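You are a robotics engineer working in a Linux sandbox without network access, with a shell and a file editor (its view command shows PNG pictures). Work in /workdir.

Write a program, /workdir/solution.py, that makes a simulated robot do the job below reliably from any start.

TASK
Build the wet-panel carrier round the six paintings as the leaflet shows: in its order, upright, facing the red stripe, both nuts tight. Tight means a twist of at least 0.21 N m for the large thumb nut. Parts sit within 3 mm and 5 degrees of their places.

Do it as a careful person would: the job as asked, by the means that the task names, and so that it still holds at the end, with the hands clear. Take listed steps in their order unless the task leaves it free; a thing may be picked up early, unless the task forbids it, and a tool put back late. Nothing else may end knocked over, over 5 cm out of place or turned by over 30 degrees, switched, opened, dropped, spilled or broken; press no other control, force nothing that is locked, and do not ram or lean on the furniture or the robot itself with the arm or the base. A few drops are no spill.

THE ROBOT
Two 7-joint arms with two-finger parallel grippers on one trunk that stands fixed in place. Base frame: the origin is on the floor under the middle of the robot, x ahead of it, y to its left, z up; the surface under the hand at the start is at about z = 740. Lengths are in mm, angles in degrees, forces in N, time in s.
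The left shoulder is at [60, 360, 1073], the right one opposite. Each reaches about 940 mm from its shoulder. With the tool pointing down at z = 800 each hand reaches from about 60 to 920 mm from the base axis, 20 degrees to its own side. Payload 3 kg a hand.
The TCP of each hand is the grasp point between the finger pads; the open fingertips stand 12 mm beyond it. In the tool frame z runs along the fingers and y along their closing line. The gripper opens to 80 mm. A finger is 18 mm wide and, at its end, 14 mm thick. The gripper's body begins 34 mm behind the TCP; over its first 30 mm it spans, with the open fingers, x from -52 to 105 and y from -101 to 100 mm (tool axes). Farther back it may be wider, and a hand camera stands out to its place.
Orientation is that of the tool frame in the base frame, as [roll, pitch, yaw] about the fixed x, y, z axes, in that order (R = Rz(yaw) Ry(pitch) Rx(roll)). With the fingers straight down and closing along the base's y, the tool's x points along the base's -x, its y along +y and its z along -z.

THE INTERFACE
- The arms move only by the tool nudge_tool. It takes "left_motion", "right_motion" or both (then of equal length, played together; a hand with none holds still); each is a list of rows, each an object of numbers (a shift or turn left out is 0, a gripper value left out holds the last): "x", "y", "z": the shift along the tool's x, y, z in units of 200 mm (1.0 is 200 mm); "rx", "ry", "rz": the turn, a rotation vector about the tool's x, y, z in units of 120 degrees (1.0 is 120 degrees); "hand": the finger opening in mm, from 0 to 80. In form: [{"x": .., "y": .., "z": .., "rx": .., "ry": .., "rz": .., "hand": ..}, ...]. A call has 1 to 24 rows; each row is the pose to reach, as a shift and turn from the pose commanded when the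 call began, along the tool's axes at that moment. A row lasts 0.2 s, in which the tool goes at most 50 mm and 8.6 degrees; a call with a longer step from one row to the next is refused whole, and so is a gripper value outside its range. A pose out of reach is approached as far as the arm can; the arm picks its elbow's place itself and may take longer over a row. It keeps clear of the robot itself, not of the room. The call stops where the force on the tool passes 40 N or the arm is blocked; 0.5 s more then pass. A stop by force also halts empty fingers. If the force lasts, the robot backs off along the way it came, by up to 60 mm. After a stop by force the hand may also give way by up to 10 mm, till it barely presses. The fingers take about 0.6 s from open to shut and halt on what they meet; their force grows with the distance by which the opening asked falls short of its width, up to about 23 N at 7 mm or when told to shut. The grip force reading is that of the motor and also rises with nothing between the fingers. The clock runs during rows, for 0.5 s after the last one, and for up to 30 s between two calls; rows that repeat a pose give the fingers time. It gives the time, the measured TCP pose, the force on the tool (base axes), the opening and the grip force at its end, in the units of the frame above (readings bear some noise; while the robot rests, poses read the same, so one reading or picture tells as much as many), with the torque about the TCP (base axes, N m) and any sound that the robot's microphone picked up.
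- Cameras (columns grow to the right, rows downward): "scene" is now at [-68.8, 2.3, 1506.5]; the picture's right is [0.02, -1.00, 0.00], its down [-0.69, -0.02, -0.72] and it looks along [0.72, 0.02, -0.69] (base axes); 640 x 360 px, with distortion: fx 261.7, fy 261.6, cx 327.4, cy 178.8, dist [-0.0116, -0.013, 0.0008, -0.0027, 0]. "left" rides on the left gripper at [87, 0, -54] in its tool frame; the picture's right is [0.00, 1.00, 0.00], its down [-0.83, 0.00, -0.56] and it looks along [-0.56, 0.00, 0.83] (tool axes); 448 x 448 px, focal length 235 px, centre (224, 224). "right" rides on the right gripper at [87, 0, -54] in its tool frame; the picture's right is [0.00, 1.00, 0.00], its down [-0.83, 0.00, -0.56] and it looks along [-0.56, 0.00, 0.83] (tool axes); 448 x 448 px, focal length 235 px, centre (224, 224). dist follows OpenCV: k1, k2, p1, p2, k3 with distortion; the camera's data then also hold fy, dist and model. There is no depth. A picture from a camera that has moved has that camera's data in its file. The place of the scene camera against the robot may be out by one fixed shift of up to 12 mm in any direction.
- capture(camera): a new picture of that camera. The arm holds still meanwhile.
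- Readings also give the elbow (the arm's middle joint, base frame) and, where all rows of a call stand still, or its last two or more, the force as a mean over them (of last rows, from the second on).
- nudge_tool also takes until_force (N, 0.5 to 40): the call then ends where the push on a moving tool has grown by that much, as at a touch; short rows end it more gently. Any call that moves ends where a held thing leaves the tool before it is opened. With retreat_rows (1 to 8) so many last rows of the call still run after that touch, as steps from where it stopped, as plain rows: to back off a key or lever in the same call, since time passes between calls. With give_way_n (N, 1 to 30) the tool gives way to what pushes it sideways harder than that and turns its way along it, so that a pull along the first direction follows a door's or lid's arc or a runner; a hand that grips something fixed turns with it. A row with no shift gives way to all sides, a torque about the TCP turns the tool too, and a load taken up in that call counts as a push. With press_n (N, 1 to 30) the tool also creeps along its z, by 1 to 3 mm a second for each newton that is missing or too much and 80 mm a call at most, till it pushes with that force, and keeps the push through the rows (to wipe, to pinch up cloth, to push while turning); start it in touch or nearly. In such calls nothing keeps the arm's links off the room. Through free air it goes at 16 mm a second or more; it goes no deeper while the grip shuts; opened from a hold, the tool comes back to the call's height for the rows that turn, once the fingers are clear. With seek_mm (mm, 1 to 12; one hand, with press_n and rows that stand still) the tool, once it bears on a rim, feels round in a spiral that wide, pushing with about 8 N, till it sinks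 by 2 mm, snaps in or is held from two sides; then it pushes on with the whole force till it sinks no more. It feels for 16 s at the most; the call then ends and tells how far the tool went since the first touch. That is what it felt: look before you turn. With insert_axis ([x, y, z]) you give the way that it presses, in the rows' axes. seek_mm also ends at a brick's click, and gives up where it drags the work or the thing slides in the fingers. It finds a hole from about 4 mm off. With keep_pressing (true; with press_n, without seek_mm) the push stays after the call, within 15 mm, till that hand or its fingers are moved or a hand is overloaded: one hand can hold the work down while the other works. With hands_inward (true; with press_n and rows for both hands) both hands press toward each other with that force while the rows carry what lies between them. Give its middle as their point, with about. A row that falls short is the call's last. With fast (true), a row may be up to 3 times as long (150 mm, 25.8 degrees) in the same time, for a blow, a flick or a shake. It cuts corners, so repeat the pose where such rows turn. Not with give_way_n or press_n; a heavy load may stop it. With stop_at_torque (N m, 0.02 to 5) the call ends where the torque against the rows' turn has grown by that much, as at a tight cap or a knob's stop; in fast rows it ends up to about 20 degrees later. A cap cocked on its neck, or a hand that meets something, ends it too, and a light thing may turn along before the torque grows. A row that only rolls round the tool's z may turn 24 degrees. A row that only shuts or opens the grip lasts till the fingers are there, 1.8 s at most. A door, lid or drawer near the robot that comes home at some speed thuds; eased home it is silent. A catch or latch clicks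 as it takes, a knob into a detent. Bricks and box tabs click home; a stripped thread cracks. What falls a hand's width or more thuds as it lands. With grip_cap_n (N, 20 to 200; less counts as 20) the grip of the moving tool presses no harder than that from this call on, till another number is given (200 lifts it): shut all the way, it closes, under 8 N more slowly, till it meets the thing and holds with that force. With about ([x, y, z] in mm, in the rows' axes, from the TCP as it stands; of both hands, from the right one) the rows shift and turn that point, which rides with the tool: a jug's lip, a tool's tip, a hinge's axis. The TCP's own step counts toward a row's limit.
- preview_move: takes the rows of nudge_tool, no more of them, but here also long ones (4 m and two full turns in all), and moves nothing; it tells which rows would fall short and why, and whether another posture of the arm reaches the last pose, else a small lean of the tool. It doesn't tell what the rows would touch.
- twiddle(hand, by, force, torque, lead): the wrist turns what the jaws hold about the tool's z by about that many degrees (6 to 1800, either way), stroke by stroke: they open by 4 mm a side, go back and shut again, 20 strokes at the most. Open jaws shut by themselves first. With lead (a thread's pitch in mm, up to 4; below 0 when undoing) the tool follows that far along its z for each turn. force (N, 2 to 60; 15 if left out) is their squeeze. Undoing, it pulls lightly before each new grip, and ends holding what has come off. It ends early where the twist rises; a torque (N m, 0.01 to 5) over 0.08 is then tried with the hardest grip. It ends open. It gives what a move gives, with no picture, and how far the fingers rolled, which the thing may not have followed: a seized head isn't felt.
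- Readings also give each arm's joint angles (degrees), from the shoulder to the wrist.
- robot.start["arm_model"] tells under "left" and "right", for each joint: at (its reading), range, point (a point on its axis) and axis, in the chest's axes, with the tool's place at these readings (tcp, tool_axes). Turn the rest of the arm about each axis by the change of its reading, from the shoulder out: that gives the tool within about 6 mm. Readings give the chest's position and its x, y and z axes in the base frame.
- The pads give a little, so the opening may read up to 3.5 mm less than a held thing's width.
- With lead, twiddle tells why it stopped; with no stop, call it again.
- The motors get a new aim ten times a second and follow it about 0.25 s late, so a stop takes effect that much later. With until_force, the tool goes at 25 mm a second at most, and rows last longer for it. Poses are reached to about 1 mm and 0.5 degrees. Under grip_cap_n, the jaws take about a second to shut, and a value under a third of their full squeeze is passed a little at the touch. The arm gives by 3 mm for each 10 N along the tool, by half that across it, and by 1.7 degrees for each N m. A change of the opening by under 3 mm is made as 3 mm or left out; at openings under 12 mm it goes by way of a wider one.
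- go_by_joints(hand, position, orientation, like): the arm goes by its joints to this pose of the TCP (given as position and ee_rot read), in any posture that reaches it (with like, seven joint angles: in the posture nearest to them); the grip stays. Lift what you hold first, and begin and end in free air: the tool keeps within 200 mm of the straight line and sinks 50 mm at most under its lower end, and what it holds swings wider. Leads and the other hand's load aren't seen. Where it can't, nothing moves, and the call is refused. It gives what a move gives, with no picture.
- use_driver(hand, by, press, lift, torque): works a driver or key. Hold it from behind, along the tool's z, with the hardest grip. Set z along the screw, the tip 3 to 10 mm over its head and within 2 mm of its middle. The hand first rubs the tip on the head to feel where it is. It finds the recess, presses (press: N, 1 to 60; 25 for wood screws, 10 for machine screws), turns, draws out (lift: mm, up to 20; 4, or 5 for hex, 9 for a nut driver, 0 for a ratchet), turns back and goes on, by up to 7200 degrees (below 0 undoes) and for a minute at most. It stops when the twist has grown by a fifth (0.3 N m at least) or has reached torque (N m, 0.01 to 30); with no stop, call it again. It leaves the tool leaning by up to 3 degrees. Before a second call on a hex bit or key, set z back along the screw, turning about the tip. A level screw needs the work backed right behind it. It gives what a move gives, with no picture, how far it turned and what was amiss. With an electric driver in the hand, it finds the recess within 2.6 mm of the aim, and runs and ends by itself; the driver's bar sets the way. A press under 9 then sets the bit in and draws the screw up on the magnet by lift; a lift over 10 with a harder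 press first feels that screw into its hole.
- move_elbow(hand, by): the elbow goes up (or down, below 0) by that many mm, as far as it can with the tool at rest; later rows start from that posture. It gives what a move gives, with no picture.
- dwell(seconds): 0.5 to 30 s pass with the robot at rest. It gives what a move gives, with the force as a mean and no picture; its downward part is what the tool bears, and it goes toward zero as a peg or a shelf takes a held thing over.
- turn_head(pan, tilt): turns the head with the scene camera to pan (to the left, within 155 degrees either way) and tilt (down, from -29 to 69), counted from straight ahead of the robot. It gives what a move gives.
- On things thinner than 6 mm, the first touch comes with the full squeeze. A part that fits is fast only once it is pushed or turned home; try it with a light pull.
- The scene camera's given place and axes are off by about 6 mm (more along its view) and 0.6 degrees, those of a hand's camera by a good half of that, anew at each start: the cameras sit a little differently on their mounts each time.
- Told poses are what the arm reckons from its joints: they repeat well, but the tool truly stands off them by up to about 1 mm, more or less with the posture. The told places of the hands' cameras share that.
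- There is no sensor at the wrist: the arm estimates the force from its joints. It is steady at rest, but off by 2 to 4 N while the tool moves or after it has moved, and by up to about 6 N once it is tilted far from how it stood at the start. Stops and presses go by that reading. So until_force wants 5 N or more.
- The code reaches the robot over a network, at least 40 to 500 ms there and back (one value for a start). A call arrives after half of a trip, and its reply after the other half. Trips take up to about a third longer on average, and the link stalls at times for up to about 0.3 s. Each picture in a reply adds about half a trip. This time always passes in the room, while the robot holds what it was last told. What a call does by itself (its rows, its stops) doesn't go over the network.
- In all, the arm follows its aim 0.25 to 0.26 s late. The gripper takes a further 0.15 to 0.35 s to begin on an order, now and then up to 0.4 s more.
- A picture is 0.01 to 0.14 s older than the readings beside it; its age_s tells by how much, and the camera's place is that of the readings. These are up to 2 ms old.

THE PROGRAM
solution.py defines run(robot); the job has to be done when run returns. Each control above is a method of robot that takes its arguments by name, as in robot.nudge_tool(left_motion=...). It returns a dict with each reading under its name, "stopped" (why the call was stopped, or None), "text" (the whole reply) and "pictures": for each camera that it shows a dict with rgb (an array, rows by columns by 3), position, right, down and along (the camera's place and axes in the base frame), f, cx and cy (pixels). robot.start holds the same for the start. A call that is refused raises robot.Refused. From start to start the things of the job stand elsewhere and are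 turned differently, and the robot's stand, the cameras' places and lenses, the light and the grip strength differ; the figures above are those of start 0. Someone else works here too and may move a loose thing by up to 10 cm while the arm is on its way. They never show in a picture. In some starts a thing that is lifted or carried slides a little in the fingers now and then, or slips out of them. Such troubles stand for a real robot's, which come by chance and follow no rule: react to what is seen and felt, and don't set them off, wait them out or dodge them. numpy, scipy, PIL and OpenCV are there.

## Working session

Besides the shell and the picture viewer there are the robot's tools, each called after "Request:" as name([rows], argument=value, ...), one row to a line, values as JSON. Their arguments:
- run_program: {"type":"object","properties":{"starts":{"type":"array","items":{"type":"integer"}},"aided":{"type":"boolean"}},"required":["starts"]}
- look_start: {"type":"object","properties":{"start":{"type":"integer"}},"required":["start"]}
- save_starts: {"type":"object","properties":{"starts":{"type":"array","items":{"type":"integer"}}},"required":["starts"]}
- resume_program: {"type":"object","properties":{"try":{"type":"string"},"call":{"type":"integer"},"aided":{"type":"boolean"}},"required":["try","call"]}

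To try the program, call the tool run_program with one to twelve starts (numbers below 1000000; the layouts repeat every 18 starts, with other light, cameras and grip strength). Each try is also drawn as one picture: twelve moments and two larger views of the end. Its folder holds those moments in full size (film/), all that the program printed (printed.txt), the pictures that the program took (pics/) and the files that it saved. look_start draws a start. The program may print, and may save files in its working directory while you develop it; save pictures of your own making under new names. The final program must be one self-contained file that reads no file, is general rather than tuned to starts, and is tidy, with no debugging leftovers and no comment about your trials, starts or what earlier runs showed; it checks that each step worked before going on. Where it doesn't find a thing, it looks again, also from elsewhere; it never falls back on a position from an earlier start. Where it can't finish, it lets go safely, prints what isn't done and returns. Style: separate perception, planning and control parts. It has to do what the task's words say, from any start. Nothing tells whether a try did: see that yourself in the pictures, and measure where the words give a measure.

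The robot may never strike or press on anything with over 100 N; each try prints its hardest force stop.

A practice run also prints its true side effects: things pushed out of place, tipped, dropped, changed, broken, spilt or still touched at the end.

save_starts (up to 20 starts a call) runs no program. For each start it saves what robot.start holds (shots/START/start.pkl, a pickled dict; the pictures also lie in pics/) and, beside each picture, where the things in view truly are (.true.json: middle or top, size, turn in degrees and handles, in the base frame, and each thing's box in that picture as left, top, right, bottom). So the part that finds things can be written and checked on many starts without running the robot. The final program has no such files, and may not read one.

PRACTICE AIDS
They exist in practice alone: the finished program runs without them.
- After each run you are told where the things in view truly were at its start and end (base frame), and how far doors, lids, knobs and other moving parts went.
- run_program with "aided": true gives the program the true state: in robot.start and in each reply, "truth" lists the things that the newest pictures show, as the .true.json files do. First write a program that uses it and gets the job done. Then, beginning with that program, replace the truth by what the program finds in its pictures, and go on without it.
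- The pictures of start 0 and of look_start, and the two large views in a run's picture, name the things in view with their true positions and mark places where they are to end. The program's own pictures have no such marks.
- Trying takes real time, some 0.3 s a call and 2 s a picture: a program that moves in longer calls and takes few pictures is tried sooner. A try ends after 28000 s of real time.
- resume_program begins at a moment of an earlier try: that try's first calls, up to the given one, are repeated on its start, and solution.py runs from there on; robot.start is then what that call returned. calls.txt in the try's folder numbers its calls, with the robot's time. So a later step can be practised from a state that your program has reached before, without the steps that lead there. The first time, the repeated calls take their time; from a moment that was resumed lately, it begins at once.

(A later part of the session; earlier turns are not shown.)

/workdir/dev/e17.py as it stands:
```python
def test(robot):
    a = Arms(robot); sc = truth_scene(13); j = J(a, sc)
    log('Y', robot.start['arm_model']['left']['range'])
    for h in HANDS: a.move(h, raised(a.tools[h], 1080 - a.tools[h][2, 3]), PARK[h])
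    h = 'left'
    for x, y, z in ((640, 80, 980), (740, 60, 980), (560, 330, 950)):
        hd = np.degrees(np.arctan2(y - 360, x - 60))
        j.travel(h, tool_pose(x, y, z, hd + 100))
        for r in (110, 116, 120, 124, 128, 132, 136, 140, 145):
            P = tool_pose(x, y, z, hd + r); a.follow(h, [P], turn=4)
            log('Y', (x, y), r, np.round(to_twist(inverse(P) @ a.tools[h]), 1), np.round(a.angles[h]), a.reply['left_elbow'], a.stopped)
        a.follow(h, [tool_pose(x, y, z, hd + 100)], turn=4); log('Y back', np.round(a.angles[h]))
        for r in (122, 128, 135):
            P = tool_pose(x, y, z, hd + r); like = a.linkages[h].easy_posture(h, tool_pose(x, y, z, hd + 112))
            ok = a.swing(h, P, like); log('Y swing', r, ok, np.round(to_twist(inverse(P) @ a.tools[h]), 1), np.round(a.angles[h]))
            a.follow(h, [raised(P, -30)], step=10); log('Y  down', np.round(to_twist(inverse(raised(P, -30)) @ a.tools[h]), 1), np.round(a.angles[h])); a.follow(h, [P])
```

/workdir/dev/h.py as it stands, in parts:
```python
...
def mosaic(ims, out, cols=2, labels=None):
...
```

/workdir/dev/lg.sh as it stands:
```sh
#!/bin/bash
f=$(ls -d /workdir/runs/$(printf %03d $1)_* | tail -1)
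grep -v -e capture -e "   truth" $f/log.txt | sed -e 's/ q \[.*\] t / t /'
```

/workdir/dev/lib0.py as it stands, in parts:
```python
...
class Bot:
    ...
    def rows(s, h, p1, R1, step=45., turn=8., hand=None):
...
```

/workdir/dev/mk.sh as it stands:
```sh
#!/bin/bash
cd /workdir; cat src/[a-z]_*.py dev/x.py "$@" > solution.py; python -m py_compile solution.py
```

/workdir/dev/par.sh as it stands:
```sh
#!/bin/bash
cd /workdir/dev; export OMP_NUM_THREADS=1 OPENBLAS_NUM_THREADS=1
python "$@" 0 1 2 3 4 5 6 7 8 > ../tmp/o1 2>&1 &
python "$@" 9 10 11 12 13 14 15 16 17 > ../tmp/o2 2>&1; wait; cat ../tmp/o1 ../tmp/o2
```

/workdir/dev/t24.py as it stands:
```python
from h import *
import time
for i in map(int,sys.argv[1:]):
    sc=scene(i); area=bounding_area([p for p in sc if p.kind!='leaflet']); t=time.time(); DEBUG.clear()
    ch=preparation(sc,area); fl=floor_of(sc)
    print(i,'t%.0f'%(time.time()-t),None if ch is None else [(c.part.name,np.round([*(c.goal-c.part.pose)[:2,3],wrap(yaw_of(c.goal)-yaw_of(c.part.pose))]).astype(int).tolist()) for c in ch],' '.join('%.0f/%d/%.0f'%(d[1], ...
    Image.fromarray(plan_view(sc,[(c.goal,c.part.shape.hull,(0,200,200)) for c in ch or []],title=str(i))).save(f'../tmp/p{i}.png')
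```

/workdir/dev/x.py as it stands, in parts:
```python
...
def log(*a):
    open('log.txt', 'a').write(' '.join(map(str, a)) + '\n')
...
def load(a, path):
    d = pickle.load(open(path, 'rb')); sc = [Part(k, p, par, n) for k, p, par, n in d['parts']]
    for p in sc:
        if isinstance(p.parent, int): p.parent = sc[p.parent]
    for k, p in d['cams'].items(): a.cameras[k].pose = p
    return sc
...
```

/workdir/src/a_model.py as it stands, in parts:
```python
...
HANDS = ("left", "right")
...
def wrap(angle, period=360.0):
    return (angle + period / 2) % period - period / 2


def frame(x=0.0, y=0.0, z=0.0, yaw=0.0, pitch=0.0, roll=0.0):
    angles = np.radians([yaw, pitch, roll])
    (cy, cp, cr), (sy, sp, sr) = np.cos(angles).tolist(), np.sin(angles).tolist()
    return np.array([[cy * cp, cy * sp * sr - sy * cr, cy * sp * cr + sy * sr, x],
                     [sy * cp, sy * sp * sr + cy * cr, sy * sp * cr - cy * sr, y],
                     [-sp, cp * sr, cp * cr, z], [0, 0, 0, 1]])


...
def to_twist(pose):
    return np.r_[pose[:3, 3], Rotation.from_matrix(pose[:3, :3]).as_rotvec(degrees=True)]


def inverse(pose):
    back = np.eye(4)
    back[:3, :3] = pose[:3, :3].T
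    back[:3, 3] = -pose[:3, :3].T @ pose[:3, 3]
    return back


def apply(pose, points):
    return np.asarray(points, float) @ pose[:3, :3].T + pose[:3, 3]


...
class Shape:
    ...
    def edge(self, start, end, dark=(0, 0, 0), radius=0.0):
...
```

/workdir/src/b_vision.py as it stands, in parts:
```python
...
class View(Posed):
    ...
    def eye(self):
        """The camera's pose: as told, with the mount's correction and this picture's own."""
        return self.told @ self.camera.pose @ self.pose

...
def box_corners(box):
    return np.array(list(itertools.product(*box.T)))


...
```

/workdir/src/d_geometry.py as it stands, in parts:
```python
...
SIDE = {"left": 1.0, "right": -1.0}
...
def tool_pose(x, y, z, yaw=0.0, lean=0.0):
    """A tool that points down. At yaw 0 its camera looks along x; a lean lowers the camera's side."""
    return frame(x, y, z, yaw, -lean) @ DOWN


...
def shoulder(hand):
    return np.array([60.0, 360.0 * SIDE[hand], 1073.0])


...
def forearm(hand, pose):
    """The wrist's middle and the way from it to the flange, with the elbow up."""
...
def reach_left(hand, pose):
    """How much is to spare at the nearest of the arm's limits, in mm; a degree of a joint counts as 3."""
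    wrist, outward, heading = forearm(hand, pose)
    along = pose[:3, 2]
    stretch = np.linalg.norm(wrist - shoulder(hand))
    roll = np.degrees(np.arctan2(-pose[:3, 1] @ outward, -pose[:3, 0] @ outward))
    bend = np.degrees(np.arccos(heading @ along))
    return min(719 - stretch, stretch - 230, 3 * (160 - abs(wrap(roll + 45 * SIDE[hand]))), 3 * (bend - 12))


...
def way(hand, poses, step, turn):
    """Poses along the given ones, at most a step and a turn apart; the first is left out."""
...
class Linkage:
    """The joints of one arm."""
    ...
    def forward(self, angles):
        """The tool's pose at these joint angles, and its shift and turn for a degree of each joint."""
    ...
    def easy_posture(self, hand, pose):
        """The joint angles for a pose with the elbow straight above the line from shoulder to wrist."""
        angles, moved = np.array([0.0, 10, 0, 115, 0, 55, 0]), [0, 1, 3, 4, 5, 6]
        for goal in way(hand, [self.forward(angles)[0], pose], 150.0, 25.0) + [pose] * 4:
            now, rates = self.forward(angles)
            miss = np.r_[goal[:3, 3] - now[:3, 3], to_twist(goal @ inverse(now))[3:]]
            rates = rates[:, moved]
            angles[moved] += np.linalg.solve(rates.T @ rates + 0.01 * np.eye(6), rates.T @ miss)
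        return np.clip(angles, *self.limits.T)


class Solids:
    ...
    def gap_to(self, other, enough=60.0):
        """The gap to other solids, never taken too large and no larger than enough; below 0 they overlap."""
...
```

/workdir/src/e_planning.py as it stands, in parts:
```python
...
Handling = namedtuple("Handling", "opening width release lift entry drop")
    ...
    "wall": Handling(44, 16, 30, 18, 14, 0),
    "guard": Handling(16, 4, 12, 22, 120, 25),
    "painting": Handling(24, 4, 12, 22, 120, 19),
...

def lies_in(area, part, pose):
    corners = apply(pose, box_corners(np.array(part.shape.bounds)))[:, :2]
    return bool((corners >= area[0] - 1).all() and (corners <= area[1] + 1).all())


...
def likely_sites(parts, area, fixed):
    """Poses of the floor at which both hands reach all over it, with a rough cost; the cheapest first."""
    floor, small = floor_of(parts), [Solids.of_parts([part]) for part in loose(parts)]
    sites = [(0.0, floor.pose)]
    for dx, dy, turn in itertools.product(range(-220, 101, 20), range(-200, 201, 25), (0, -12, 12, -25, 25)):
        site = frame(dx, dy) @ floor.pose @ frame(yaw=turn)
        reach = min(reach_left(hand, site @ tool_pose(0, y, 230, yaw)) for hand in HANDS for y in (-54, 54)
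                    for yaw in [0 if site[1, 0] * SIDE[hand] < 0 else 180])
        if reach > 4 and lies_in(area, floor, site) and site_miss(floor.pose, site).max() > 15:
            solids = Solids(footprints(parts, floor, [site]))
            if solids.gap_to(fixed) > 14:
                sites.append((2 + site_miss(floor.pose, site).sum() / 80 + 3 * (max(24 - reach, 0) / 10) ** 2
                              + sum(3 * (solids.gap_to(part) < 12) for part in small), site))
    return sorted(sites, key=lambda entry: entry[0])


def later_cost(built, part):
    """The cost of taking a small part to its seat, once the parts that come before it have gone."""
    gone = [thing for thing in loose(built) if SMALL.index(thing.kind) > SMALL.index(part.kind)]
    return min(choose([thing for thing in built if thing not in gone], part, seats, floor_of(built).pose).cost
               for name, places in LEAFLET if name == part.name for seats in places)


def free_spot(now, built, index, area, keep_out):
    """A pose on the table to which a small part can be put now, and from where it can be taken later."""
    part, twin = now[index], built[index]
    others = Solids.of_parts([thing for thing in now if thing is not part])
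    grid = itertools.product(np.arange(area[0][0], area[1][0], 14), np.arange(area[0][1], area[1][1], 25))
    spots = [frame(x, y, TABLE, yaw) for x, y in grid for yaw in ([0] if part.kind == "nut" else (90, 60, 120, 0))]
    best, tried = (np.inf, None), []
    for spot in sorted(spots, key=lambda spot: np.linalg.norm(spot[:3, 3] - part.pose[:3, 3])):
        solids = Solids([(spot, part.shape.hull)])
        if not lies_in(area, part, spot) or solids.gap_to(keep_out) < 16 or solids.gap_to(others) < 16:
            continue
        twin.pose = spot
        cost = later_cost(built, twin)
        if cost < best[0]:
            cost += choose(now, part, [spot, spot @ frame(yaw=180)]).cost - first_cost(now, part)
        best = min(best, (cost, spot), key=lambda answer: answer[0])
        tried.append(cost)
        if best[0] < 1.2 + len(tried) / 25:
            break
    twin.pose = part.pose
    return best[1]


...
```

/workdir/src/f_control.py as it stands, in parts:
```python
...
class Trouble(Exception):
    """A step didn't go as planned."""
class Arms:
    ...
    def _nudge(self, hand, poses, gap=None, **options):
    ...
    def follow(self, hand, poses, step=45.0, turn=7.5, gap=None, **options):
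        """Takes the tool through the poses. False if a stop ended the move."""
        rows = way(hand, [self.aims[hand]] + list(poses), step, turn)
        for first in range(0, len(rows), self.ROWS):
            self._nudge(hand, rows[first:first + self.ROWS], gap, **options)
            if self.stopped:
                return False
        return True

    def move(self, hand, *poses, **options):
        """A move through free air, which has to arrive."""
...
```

```bash
cd /workdir && dev/lg.sh 36 | grep -e '^Y' -e REFUSED| cut -c1-170 | sed 's/  */ /g'
```

```text
Y [[-164.0, 164.0], [-99.0, 99.0], [-164.0, 164.0], [6.0, 174.0], [-164.0, 164.0], [-33.0, 179.0], [-209.0, 119.0]]
Y (640, 80) 110 [ 0.2 0.2 -0.1 0.1 -0.3 0.1] [ 26. 22. -1. 103. 0. 55. 110.] [233.0, 275.0, 1336.9] False
Y (640, 80) 116 [ 0.1 0.1 -0.1 0.1 -0.2 -0.2] [ 27. 22. -2. 103. 0. 56. 116.] [232.0, 274.1, 1336.8] False
Y (640, 80) 120 [-0. 0.2 0.1 -0. 0.3 0.1] [ 30. 22. -5. 103. 2. 55. 118.] [230.0, 269.9, 1336.9] False
Y (640, 80) 124 [ 0.4 0.3 0.4 0. 0.1 -0.1] [ 42. 23. -18. 103. 8. 56. 119.] [220.9, 249.1, 1334.9] False
Y (640, 80) 128 [ 0.1 -0.2 0.1 -0.1 0.1 -0.2] [ 53. 25. -31. 102. 15. 57. 119.] [211.9, 228.1, 1330.1] False
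Y (640, 80) 132 [-0.1 0.3 -0.2 -0.2 0.2 0.2] [ 62. 28. -42. 102. 22. 58. 118.] [202.1, 206.9, 1324.1] False
Y (640, 80) 136 [ 0.3 -0.1 -0.8 0. -0.1 0. ] [ 70. 32. -51. 102. 28. 60. 119.] [192.9, 185.1, 1315.1] False
Y (640, 80) 140 [ 0.4 0.1 -0.4 0. -0.1 0.1] [ 75. 36. -59. 101. 35. 63. 119.] [184.9, 163.1, 1301.8] False
Y (640, 80) 145 [-0.4 -0.1 0.1 -0.1 -0. 0.2] [ 81. 44. -68. 100. 44. 68. 118.] [173.9, 133.8, 1278.9] False
 #15 REFUSED nudge_tool row 1 steps farther than a row can; nothing moved
```

```bash
cd /workdir && python - <<'E'
s=open('src/f_control.py').read()
s=s.replace('''        for first in range(0, len(rows), self.ROWS):
            self._nudge(hand, rows[first:first + self.ROWS], gap, **options)
            if self.stopped:
                return False
        return True''','''        for first in range(0, len(rows), self.ROWS):
            if first and self.aims[hand] is not rows[first - 1]:
                raise Trouble(f"the {hand} hand fell short")
            self._nudge(hand, rows[first:first + self.ROWS], gap, **options)
            if self.stopped:
                return False
        return True''')
open('src/f_control.py','w').write(s)
s=open('dev/e17.py').read()
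s=s.replace("((640, 80, 980), (740, 60, 980), (560, 330, 950))","((780, 60, 980), (735, 60, 860), (560, 330, 950))").replace("(110, 116, 120, 124, 128, 132, 136, 140, 145)","(116, 122, 126, 130, 134)").replace("(122, 128, 135)","(126, 134, 138)").replace("log('Y', robot.start['arm_model']['left']['range'])","pass").replace("a.reply['left_elbow'], a.stopped","round(np.linalg.norm(forearm(h, P)[0] - shoulder(h)))").replace("tool_pose(x, y, z, hd + 112))","tool_pose(x, y, z, hd + r))").replace("np.round(to_twist(inverse(P) @ a.tools[h]), 1)","np.round(to_twist(inverse(P) @ a.tools[h]), 1)[[0,2,5]]")
open('dev/e17.py','w').write(s)
E
dev/mk.sh dev/e5.py dev/e17.py
```

```text
(no output)
```

Request:
run_program(starts=[13], aided=true)

```text
start 13: the program ran to its end; ended at 108 s after 54 calls; force stops 0; side effects: none; picture: runs/037_start13/film.png
truly, at the start (base frame, mm): carrier floor middle [695.0, 55.0, 816.0], turned 101.0 degrees; grooved end wall middle [568.0, 471.0, 805.0], turned -82.0 degrees; plywood guard middle [565.0, 273.0, 763.0], turned -68.0 degrees; grooved end wall middle [575.0, -396.0, 805.0], turned 73.0 degrees; plywood guard middle [513.0, -172.0, 763.0], turned -100.0 degrees; landscape painting middle [611.0, -189.0, 795.0], turned -100.0 degrees; landscape painting middle [602.0, 289.0, 795.0], turned -68.0 degrees; landscape painting middle [671.0, -199.0, 795.0], turned -100.0 degrees; landscape painting middle [713.0, 334.0, 795.0], turned -68.0 degrees; landscape painting middle [552.0, -178.0, 795.0], turned -100.0 degrees; landscape painting middle [658.0, 311.0, 795.0], turned -68.0 degrees; clamping bar middle [430.0, -267.0, 746.0], turned 89.0 degrees; carrying handle middle [429.0, 349.0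, 767.0], turned -99.0 degrees; large thumb nut middle [379.0, 103.0, 747.0], turned 23.0 degrees; large thumb nut middle [447.0, 26.0, 747.0], turned 95.0 degrees; slotted drying block middle [639.0, 304.0, 750.0], turned -68.0 degrees
truly, at the end (base frame, mm): carrier floor middle [693.0, 58.0, 816.0], turned 94.0 degrees; grooved end wall middle [568.0, 471.0, 805.0], turned -82.0 degrees; plywood guard middle [565.0, 273.0, 763.0], turned -68.0 degrees; grooved end wall middle [575.0, -396.0, 805.0], turned 73.0 degrees; plywood guard middle [513.0, -172.0, 763.0], turned -100.0 degrees; landscape painting middle [611.0, -189.0, 795.0], turned -100.0 degrees; landscape painting middle [602.0, 289.0, 795.0], turned -68.0 degrees; landscape painting middle [671.0, -199.0, 795.0], turned -100.0 degrees; landscape painting middle [713.0, 334.0, 795.0], turned -68.0 degrees; landscape painting middle [552.0, -178.0, 795.0], turned -100.0 degrees; landscape painting middle [658.0, 311.0, 795.0], turned -68.0 degrees; clamping bar middle [430.0, -267.0, 746.0], turned 89.0 degrees; carrying handle middle [429.0, 349.0, 767.0], turned -99.0 degrees; large thumb nut middle [379.0, 103.0, 747.0], turned 23.0 degrees; large thumb nut middle [447.0, 26.0, 747.0], turned 95.0 degrees; slotted drying block middle [639.0, 304.0, 750.0], turned -68.0 degrees
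```

```bash
cd /workdir && dev/lg.sh 37 | grep -e '^Y' -e REFUSED| cut -c1-170 | sed 's/  */ /g'
```

```text
Y (780, 60) 116 [ 0.1 -0.1 -0.1] [ 25. 52. -5. 53. 4. 75. 114.] 701
Y (780, 60) 122 [-0.2 0.1 -0.1] [ 28. 52. -11. 53. 9. 76. 119.] 701
Y (780, 60) 126 [-0.8 0.5 0.1] [ 35. 54. -25. 52. 21. 77. 118.] 701
Y (780, 60) 130 [-0.3 0.1 0.1] [ 42. 58. -39. 51. 33. 80. 119.] 701
Y (780, 60) 134 [-0.1 -1.2 -0.1] [ 47. 64. -56. 50. 49. 84. 119.] 701
Y back [ 46. 62. -52. 50. 44. 83. 86.]
Y swing 126 True [-0. -0.2 -0. ] [ 35. 54. -25. 52. 21. 77. 119.]
Y down [ 0. -0.2 0. -0.1 0.1 -0. ] [ 36. 55. -25. 55. 21. 74. 118.]
Y swing 134 True [-0.3 0. 0.2] [ 48. 64. -58. 50. 50. 85. 118.]
Y down [ 0.3 0.2 -0.1 -0.1 0.1 0.2] [ 48. 66. -56. 53. 50. 82. 118.]
Y swing 138 True [-0.5 0.3 0.2] [ 1. 60. 46. 51. -39. 81. -209.]
Y down [ 0.4 0.4 0.7 -0.1 -0. 0.2] [ 1. 61. 45. 54. -39. 78. -209.]
Y (735, 60) 116 [-0. 0. 0.] [ 28. 48. -5. 77. 4. 55. 114.] 651
Y (735, 60) 122 [-0.2 -0.1 -0.2] [ 28. 48. -6. 77. 5. 55. 119.] 651
Y (735, 60) 126 [ 0.1 -0.1 0.2] [ 35. 49. -16. 77. 14. 56. 119.] 651
Y (735, 60) 130 [-0.3 -0.2 0. ] [ 42. 51. -25. 77. 23. 57. 118.] 651
Y (735, 60) 134 [-0.1 0.4 -0.1] [ 48. 54. -34. 76. 32. 60. 119.] 651
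Y back [ 44. 52. -28. 76. 26. 58. 88.]
Y swing 126 True [ 0.2 -0.2 -0.1] [ 36. 50. -16. 77. 15. 56. 119.]
Y down [-0.2 0.1 0. -0.2 0. -0.1] [ 35. 52. -16. 77. 16. 53. 118.]
Y swing 134 True [-0.4 0.2 -0.3] [ 48. 54. -34. 76. 32. 60. 119.]
Y down [ 0.1 0.4 -0.2 -0.2 0. -0.2] [ 47. 57. -33. 76. 33. 57. 118.]
Y swing 138 True [ 0. 0. -0.2] [ 3. 53. 30. 76. -28. 58. -208.]
Y down [-0.1 -0. -0.4 -0.2 -0.1 -0.2] [ 3. 56. 29. 76. -29. 56. -208.]
Y (560, 330) 116 [-0. 1.1 0.1] [ 2. 2. 1. 136. 0. 42. 116.] 421
Y (560, 330) 122 [-0.3 0.1 -0. ] [ 88. 39. -88. 132. 48. 57. 89.] 421
Y (560, 330) 126 [-0.4 0.3 -0.1] [ 88. 39. -88. 132. 49. 58. 92.] 421
Y (560, 330) 130 [-0.3 0.4 -0. ] [ 88. 40. -88. 132. 50. 58. 96.] 421
Y (560, 330) 134 [-0.1 0.4 -0.1] [ 89. 41. -89. 132. 50. 59. 99.] 421
Y back [ 88. 33. -87. 133. 43. 54. 70.]
Y swing 126 True [-0.4 0.4 0.1] [ 89. 39. -88. 132. 48. 57. 92.]
Y down [-0.6 -0.4 0.1 0. 0.1 -0. ] [ 85. 39. -82. 133. 51. 54. 91.]
Y swing 134 True [-0.1 -0.2 -0.2] [ 89. 40. -89. 132. 49. 58. 100.]
Y down [-0.7 -0.2 0.2 0. -0. -0.1] [ 85. 41. -83. 133. 52. 55. 98.]
Y swing 138 True [-0.5 -0.5 -0. ] [ -80. 68. 95. 130. -70. 80. -177.]
Y down [ 0. 0.3 0. -0.2 0. -0.1] [ -79. 69. 91. 130. -73. 77. -176.]
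```

```bash
cd /workdir && python - <<'E'
s=open('src/d_geometry.py').read()
s=s.replace('''    """How much is to spare at the nearest of the arm's limits, in mm; a degree of a joint counts as 3."""''','''    """How much is to spare at the nearest of the arm's limits, in mm; a degree of a joint counts as 3.

    A stretched arm rolls its tool farther than the wrist alone can, by swinging its elbow aside.
    """''')
s=s.replace('''    return min(719 - stretch, stretch - 230, 3 * (160 - abs(wrap(roll + 45 * SIDE[hand]))), 3 * (bend - 12))''','''    rolling = 160 + min(max(stretch - 470, 0) / 6, 24) - abs(wrap(roll + 45 * SIDE[hand]))
    return min(719 - stretch, stretch - 230, 3 * rolling, 3 * (bend - 12))''')
s=s.replace('''        """The joint angles for a pose with the elbow straight above the line from shoulder to wrist."""
        angles, moved = np.array([0.0, 10, 0, 115, 0, 55, 0]), [0, 1, 3, 4, 5, 6]
        for goal in way(hand, [self.forward(angles)[0], pose], 150.0, 25.0) + [pose] * 4:
            now, rates = self.forward(angles)
            miss = np.r_[goal[:3, 3] - now[:3, 3], to_twist(goal @ inverse(now))[3:]]
            rates = rates[:, moved]
            angles[moved] += np.linalg.solve(rates.T @ rates + 0.01 * np.eye(6), rates.T @ miss)
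        return np.clip(angles, *self.limits.T)
''','''        """The joint angles for a pose, with the elbow as nearly above the line from shoulder to wrist as the roll allows."""
        angles = np.array([0.0, 10, 0, 115, 0, 55, 0])
        for goal in way(hand, [self.forward(angles)[0], pose], 150.0, 25.0) + [pose] * 4:
            self._approach(angles, goal, fixed=2)
        excess = angles[6] - np.clip(angles[6], self.limits[6, 0] + 1, self.limits[6, 1] - 1)
        for share in [1 / 8] * 8 + [0] * 3 if excess else []:
            angles[6] -= share * excess
            self._approach(angles, pose, fixed=6)
        return np.clip(angles, *self.limits.T)

    def _approach(self, angles, goal, fixed):
        now, rates = self.forward(angles)
        miss = np.r_[goal[:3, 3] - now[:3, 3], to_twist(goal @ inverse(now))[3:]]
        rates[:, fixed] = 0
        angles += np.linalg.solve(rates.T @ rates + 0.001 * np.eye(7), rates.T @ miss)
''')
open('src/d_geometry.py','w').write(s)
s=open('src/e_planning.py').read()
s=s.replace('''        reach = min(reach_left(hand, site @ tool_pose(0, y, 230, yaw)) for hand in HANDS for y in (-54, 54)
                    for yaw in [0 if site[1, 0] * SIDE[hand] < 0 else 180])''','''        reach = min(max(reach_left(hand, site @ tool_pose(0, y, 230, yaw)) for yaw in (0, 180)) for hand in HANDS for y in (-45, 45))''')
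s=s.replace('Handling(16, 4, 12, 22, 120, 25)','Handling(16, 4, 12, 22, 120, 35)')
open('src/e_planning.py','w').write(s)
E
cd dev; cat > t26.py <<'E'
from h import *
st=pickle.load(open('/workdir/shots/3/start.pkl','rb')); chest=frame(0,0,1073.1)
L=Linkage(st['arm_model']['left'],chest)
for x,y,z in ((780,60,980),(735,60,860),(640,80,980)):
    hd=np.degrees(np.arctan2(y-360,x-60))
    for r in (116,126,134,138):
        P=tool_pose(x,y,z,hd+r); q=L.easy_posture('left',P); print(x,r,np.round(q),np.abs(to_twist(inverse(P)@L.forward(q)[0])).max().round(2),round(reach_left('left',P)))
E
python t26.py; timeout 560 ./par.sh t24.py
```

```text
780 116 [ 23.  52.   0.  53.   0.  76. 116.] 0.0 18
780 126 [ 37.  55. -28.  52.  23.  78. 118.] 0.0 18
780 134 [ 48.  66. -60.  50.  53.  86. 118.] 0.0 15
780 138 [  -0.   62.   51.   50.  -44.   83. -208.] 0.0 18
735 116 [ 24.  48.   0.  77.   0.  54. 116.] 0.0 68
735 126 [ 37.  50. -17.  77.  16.  56. 118.] 0.0 39
735 134 [ 49.  55. -36.  76.  33.  60. 118.] 0.0 15
735 138 [   2.   53.   31.   76.  -29.   58. -208.] 0.0 21
640 116 [ 26.  22.   0. 103.   0.  55. 116.] 0.0 46
640 126 [ 50.  24. -27. 103.  13.  56. 118.] 0.0 16
640 134 [ 67.  30. -48. 102.  26.  59. 118.] 0.0 -8
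640 138 [ -12.   28.   43.  102.  -22.   58. -208.] 0.0 -2
0 t0 None 0/0/inf
1 t34 [] 0/0/12 2/2/16 3/2/15 3/1/12 3/2/16 3/2/13 3/2/15 3/2/15 3/3/17 3/3/15 3/2/15 3/2/16
2 t6 [('bar', [-35, 4, -174]), ('floor', [-60, -25, -25])] 0/0/inf 7/2/12 7/3/12 7/3/14 7/4/13 7/4/12 7/4/14 7/4/12
3 t7 [('handle', [4, -78, 32])] 0/0/11 2/1/14 3/2/11 3/2/13 3/2/10 3/1/11 3/1/11 3/2/14
4 t16 [('bar', [-53, -103, 0]), ('nut', [-2, 124, 124]), ('floor', [-160, -25, 12])] 0/0/inf 12/5/19 12/5/18 12/5/18 12/6/18 12/5/19 12/6/18 13/7/19
5 t1 [('floor', [-20, 0, 25]), ('rack', [-85, -6, 0])] 0/0/inf 3/2/inf 3/2/inf 3/1/inf 3/2/inf 3/2/inf 3/3/9 3/1/inf
6 t5 [('floor', [0, -25, -12]), ('rack', [-20, 3, 0])] 0/0/12 2/1/11 2/1/8 3/2/8 3/2/10 3/2/8 3/1/8 3/1/8
7 t14 [('handle', [-9, 4, -5]), ('bar', [82, 102, 90]), ('floor', [-80, -25, 0]), ('rack', [-17, -10, 0])] 0/0/inf 3/3/inf 6/2/inf 6/2/inf 6/2/inf 6/1/inf 6/2/inf 6/3/inf 6/2/inf 6/3/inf 6/3/inf 6/1/inf
8 t4 [('bar', [17, 40, 106]), ('floor', [-120, 0, 0]), ('rack', [-75, -3, 0])] 0/0/inf 7/2/inf 8/2/14 8/2/inf 8/1/14 8/2/14 8/2/15 8/2/14
9 t14 [] 0/0/8 2/2/11 2/2/8 3/2/8 3/2/8 3/2/13 3/2/8 3/2/8 3/1/8 3/1/8 3/2/11 3/2/11
10 t9 [('bar', [-64, -338, -178]), ('nut', [66, 61, -49]), ('nut', [119, 152, 26]), ('floor', [-160, -75, -12])] 0/0/inf 19/5/20 24/6/20
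11 t6 [('bar', [-39, 185, -173]), ('floor', [-100, -50, 0])] 0/0/inf 7/2/13 8/3/13 8/3/16 8/3/13 8/2/14 8/2/12 8/3/15
12 t14 [('bar', [-6, -168, -4]), ('nut', [-21, 4, -6]), ('floor', [-140, -50, 0]), ('rack', [-45, 5, 0])] 0/0/inf 8/3/15 8/3/15 8/3/15 9/3/15 9/3/15 9/3/15 9/2/15
13 t3 [('handle', [-39, -35, -171])] 0/0/10 3/2/12 3/1/10 3/1/10 3/2/inf 3/2/10 3/2/12 3/2/10
14 t3 [('floor', [20, 0, 0])] 0/0/11 2/1/8 3/2/11 3/2/8 3/2/8 3/2/11 3/1/10 3/1/8
15 t12 [] 0/0/10 4/2/8 4/2/11 4/3/8 5/3/11 5/4/8 5/4/7 5/4/8 5/3/8 5/4/8 5/4/8 5/3/8
16 t12 [] 0/0/7 2/2/8 3/2/7 3/2/7 3/2/7 3/2/7 3/2/7 3/1/9 3/1/7 3/2/8 3/1/8 3/1/7
17 t3 [('floor', [-20, -25, 0])] 0/0/12 2/2/9 3/2/9 3/1/9 3/2/8 3/2/8 3/2/10 3/2/9
```

```bash
cd /workdir/dev && python -c "
from h import *
mosaic([np.array(Image.open(f'../tmp/p{i}.png')) for i in (0,2,4,5,7,8,10,11,12)],'../tmp/m1.png',3)"
```

```text
(no output)
```

View /workdir/tmp/m1.png

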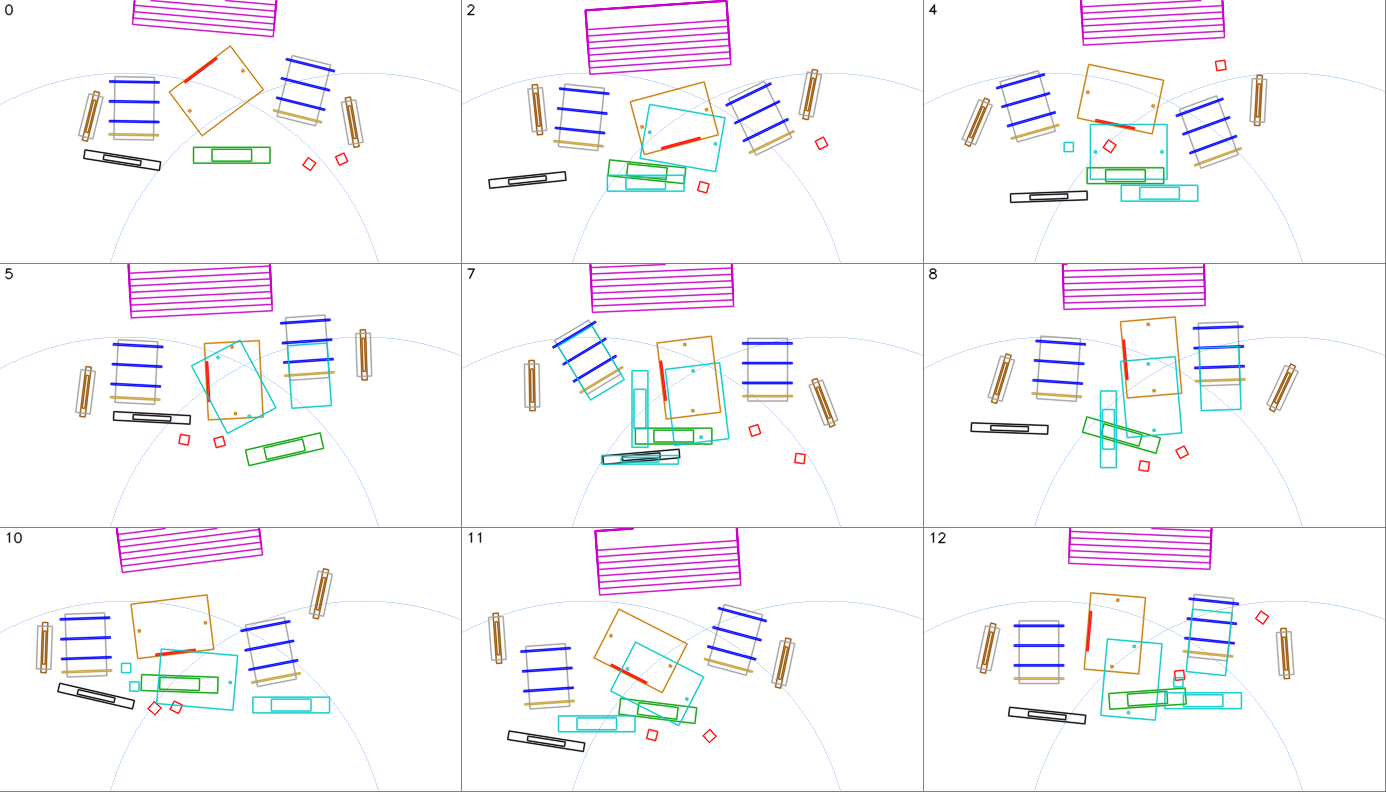

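```bash
cd /workdir && python - <<'E'
s=open('src/e_planning.py').read()
s=s.replace("(0, -12, 12, -25, 25))","(0, -12, 12, -25, 25, -40, 40))")
s=s.replace('''def lies_in(area, part, pose):
    corners = apply(pose, box_corners(np.array(part.shape.bounds)))[:, :2]
    return bool((corners >= area[0] - 1).all() and (corners <= area[1] + 1).all())''','''def lies_in(area, part, pose):
    """Whether a part keeps to the area, save for a rim so narrow that it would stand firm at a table's edge."""
    corners = apply(pose, box_corners(np.array(part.shape.bounds)) * 0.8)[:, :2]
    return bool((corners >= area[0]).all() and (corners <= area[1]).all())''')
s=s.replace('''        if not lies_in(area, part, spot) or solids.gap_to(keep_out) < 16 or solids.gap_to(others) < 16:
            continue
        twin.pose = spot
        cost = later_cost(built, twin)''','''        gap = min(solids.gap_to(keep_out), solids.gap_to(others)) if lies_in(area, part, spot) else 0
        if gap < 16:
            continue
        twin.pose = spot
        cost = later_cost(built, twin) + max(30 - gap, 0) / 10''')
open('src/e_planning.py','w').write(s)
E
cd dev; python t24.py 0 10; cd ..; for n in 28 29 30; do echo run $n; dev/lg.sh $n | grep -e '^Y' | cut -c1-150 | sed 's/  */ /g' | head -24; done
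```

```text
0 t11 None 0/0/inf 8/4/inf 9/5/inf 9/5/inf 9/5/inf 13/4/inf 13/5/inf 14/4/inf 15/5/inf 19/4/inf 19/4/inf
10 t25 [('bar', [-64, -338, -178]), ('floor', [-140, -75, -40])] 0/0/inf 11/4/15 13/5/18 16/6/19 16/6/19 19/5/20 20/6/20
run 28
Y ('air', 0.05) True tool -11.6 Mz -0.08 -0.11 gap 41.7 [9.0, -43.0]
Y ('air', 0.08) True tool 22.4 Mz -0.1 -0.08 gap 41.7 [9.0, -43.0]
Y ('air', 0.12) False tool -45.6 Mz -0.12 -0.12 gap 41.7 [9.0, -43.0]
Y ('air', 0.16) False tool -45.5 Mz -0.09 -0.05 gap 41.7 [9.0, -43.0]
Y ('air', 0.2) True tool -18.4 Mz 0.04 0.02 gap 41.7 [9.0, -43.0]
Y loose False tool 50.2 Mz -0.07 -0.04 gap 26.5 [9.0, 12.0]
Y ('nut', 0.1) True tool 30.7 Mz -0.09 -0.19 gap 26.5 [9.0, -7.0]
Y back False tool 50.2 Mz -0.14 -0.08 gap 26.5 [9.0, 13.0]
Y ('nut', 0.15) True tool 43.2 Mz -0.09 -0.07 gap 26.5 [9.0, 6.0]
Y back False tool 50.0 Mz -0.18 -0.14 gap 26.5 [9.0, 13.0]
Y ('nut', 0.2) True tool 39.9 Mz -0.08 -0.05 gap 26.5 [9.0, 3.0]
Y back False tool 50.1 Mz -0.05 -0.04 gap 26.5 [9.0, 13.0]
Y ('nut', 0.25) True tool 13.8 Mz -0.01 0.05 gap 26.5 [9.0, -23.0]
Y back False tool 50.4 Mz -0.06 -0.04 gap 26.5 [9.0, 14.0]
Y ('nut', 0.3) True tool -0.3 Mz -0.13 -0.09 gap 26.5 [9.0, -36.0]
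Y back False tool 50.5 Mz -0.03 0.0 gap 26.5 [9.0, 15.0]
Y ('nut', 0.35) False tool -45.5 Mz -0.03 -0.01 gap 27.3 [9.0, -63.0]
Y back False tool 50.4 Mz -0.14 -0.13 gap 26.5 [9.0, 13.0]
Y ('nut', 0.4) True tool -17.1 Mz -0.12 -0.09 gap 26.5 [9.0, -52.0]
Y back False tool 50.5 Mz -0.15 -0.11 gap 26.5 [9.0, 14.0]
Y ('nut', 0.5) False tool -45.7 Mz 0.16 0.07 gap 27.3 [9.0, -63.0]
Y back False tool 50.5 Mz -0.05 -0.01 gap 26.5 [9.0, 13.0]
Y ('nut', 0.6) False tool -45.6 Mz 0.01 -0.07 gap 27.3 [9.0, -64.0]
Y back False tool 50.3 Mz -0.09 -0.05 gap 26.5 [9.0, 13.0]
run 29
Y loose tool 35.0 Mz -0.12 F [ 0.4 0.4 -0.1] gap 26.5 [(9.0, [629.0, 8.0]), 29.0]
Y ('slow', 0) tool -43.8 Mz 0.34 F [ 0.3 1. -1. ] gap 26.5 [(9.0, [629.0, 8.0]), -49.0]
Y ('slow', 1) tool -43.6 Mz 0.16 F [-0.4 -0.5 -1.7] gap 27.3 [(9.0, [628.0, 8.0]), -69.0]
Y ('slow', 2) tool -43.5 Mz 0.2 F [ 0.5 2.8 -0.8] gap 27.3 [(9.0, [628.0, 8.0]), -70.0]
Y loose tool 35.1 Mz -0.16 F [-2. -2.7 0.5] gap 26.5 [(9.0, [628.0, 8.0]), -2.0]
Y ('mid', 0) tool -43.7 Mz 0.03 F [-1.6 -0.3 0.5] gap 27.3 [(9.0, [628.0, 8.0]), -70.0]
Y ('mid', 1) tool -43.9 Mz 0.18 F [ 0.1 1.6 -0.9] gap 27.3 [(9.0, [628.0, 8.0]), -71.0]
Y ('mid', 2) tool -43.9 Mz 0.23 F [-1.1 1.4 -0.2] gap 27.3 [(9.0, [627.0, 8.0]), -71.0]
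Y loose tool 34.9 Mz -0.08 F [-0.6 -2.4 -1.3] gap 26.5 [(9.0, [627.0, 8.0]), -2.0]
Y ('quick', 0) tool -44.2 Mz 0.06 F [-0.3 1.4 -0.5] gap 27.3 [(9.0, [627.0, 8.0]), -64.0]
Y ('quick', 1) tool -44.1 Mz 0.18 F [ 1.6 -1.1 -1.3] gap 27.3 [(8.0, [627.0, 9.0]), -71.0]
Y ('quick', 2) tool -43.9 Mz -0.04 F [-0.1 0.2 -1.5] gap 26.9 [(8.0, [626.0, 8.0]), -73.0]
Y loose tool 34.5 Mz -0.23 F [-2.3 -4.1 0.9] gap 26.5 [(8.0, [626.0, 8.0]), -3.0]
run 30
Y loose tool 35.3 Mz -0.12 F [0. 0.8 2.4] gap 26.5 [(9.0, [629.0, 8.0]), 29.0]
Y ('deep', 0) tool -43.6 Mz 0.01 F [-0.7 0.2 0.4] gap 26.9 [(9.0, [629.0, 8.0]), -49.0]
Y ('deep', 1) tool -43.9 Mz 0.04 F [-1.3 -0.2 1.3] gap 27.3 [(9.0, [628.0, 8.0]), -65.0]
Y loose tool 35.1 Mz -0.14 F [-1.8 -2.9 0.5] gap 26.5 [(9.0, [628.0, 8.0]), -2.0]
Y ('17', 0) tool -44.0 Mz 0.13 F [ 1.7 1.4 -2. ] gap 27.3 [(9.0, [628.0, 8.0]), -65.0]
Y ('17', 1) tool -43.9 Mz 0.16 F [-1.3 0.4 1.6] gap 27.3 [(9.0, [628.0, 8.0]), -65.0]
Y loose tool 35.1 Mz -0.14 F [-1.5 -2.3 0.6] gap 26.5 [(9.0, [628.0, 8.0]), -2.0]
Y ('shallow', 0) tool -44.0 Mz -0.05 F [-1. -0.7 -0.8] gap 26.5 [(9.0, [628.0, 8.0]), -57.0]
Y ('shallow', 1) tool -44.0 Mz 0.0 F [-0.4 -0.6 0. ] gap 26.5 [(9.0, [627.0, 8.0]), -58.0]
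Y loose tool 35.1 Mz -0.07 F [-1. -2. 0.7] gap 26.5 [(9.0, [627.0, 8.0]), -2.0]
Y ('twiddle', 20, None) tool -0.2 Mz -0.22 F [-0.5 0.9 -0.9] gap 41.7 [(9.0, [627.0, 8.0]), -43.0]
Y ('twiddle', 20, None) tool -0.2 Mz -0.19 F [ 0. 1.1 -0.5] gap 41.7 [(9.0, [626.0, 8.0]), -60.0]
Y loose tool 34.8 Mz -0.31 F [-1.3 -2.6 0.2] gap 26.5 [(9.0, [626.0, 8.0]), -2.0]
Y ('twiddle', 18, None) tool -0.2 Mz -0.05 F [-1.4 0.4 -1.3] gap 42.5 [(9.0, [625.0, 8.0]), -53.0]
Y ('twiddle', 18, None) tool -0.4 Mz -0.16 F [-1.5 -0.2 -1.9] gap 42.5 [(9.0, [625.0, 8.0]), -64.0]
Y push 20 20.399999999999977 [-2. -0.3 -1.8]
Y push 19 20.399999999999977 [-2. -0.6 0.3]
Y push 18 20.399999999999977 [-2.3 -0.8 1.9]
Y push 17 20.0 [-7.6 -5.8 11.4]
Y push 16 19.899999999999977 [-13.6 -10.6 19.4]
Y push 15 19.899999999999977 [-4.5 -1.2 2.5]
Y push 14 19.799999999999955 [-11.9 -7. 14.8]
Y push 13 19.799999999999955 [-16.9 -12.9 29.8]
```

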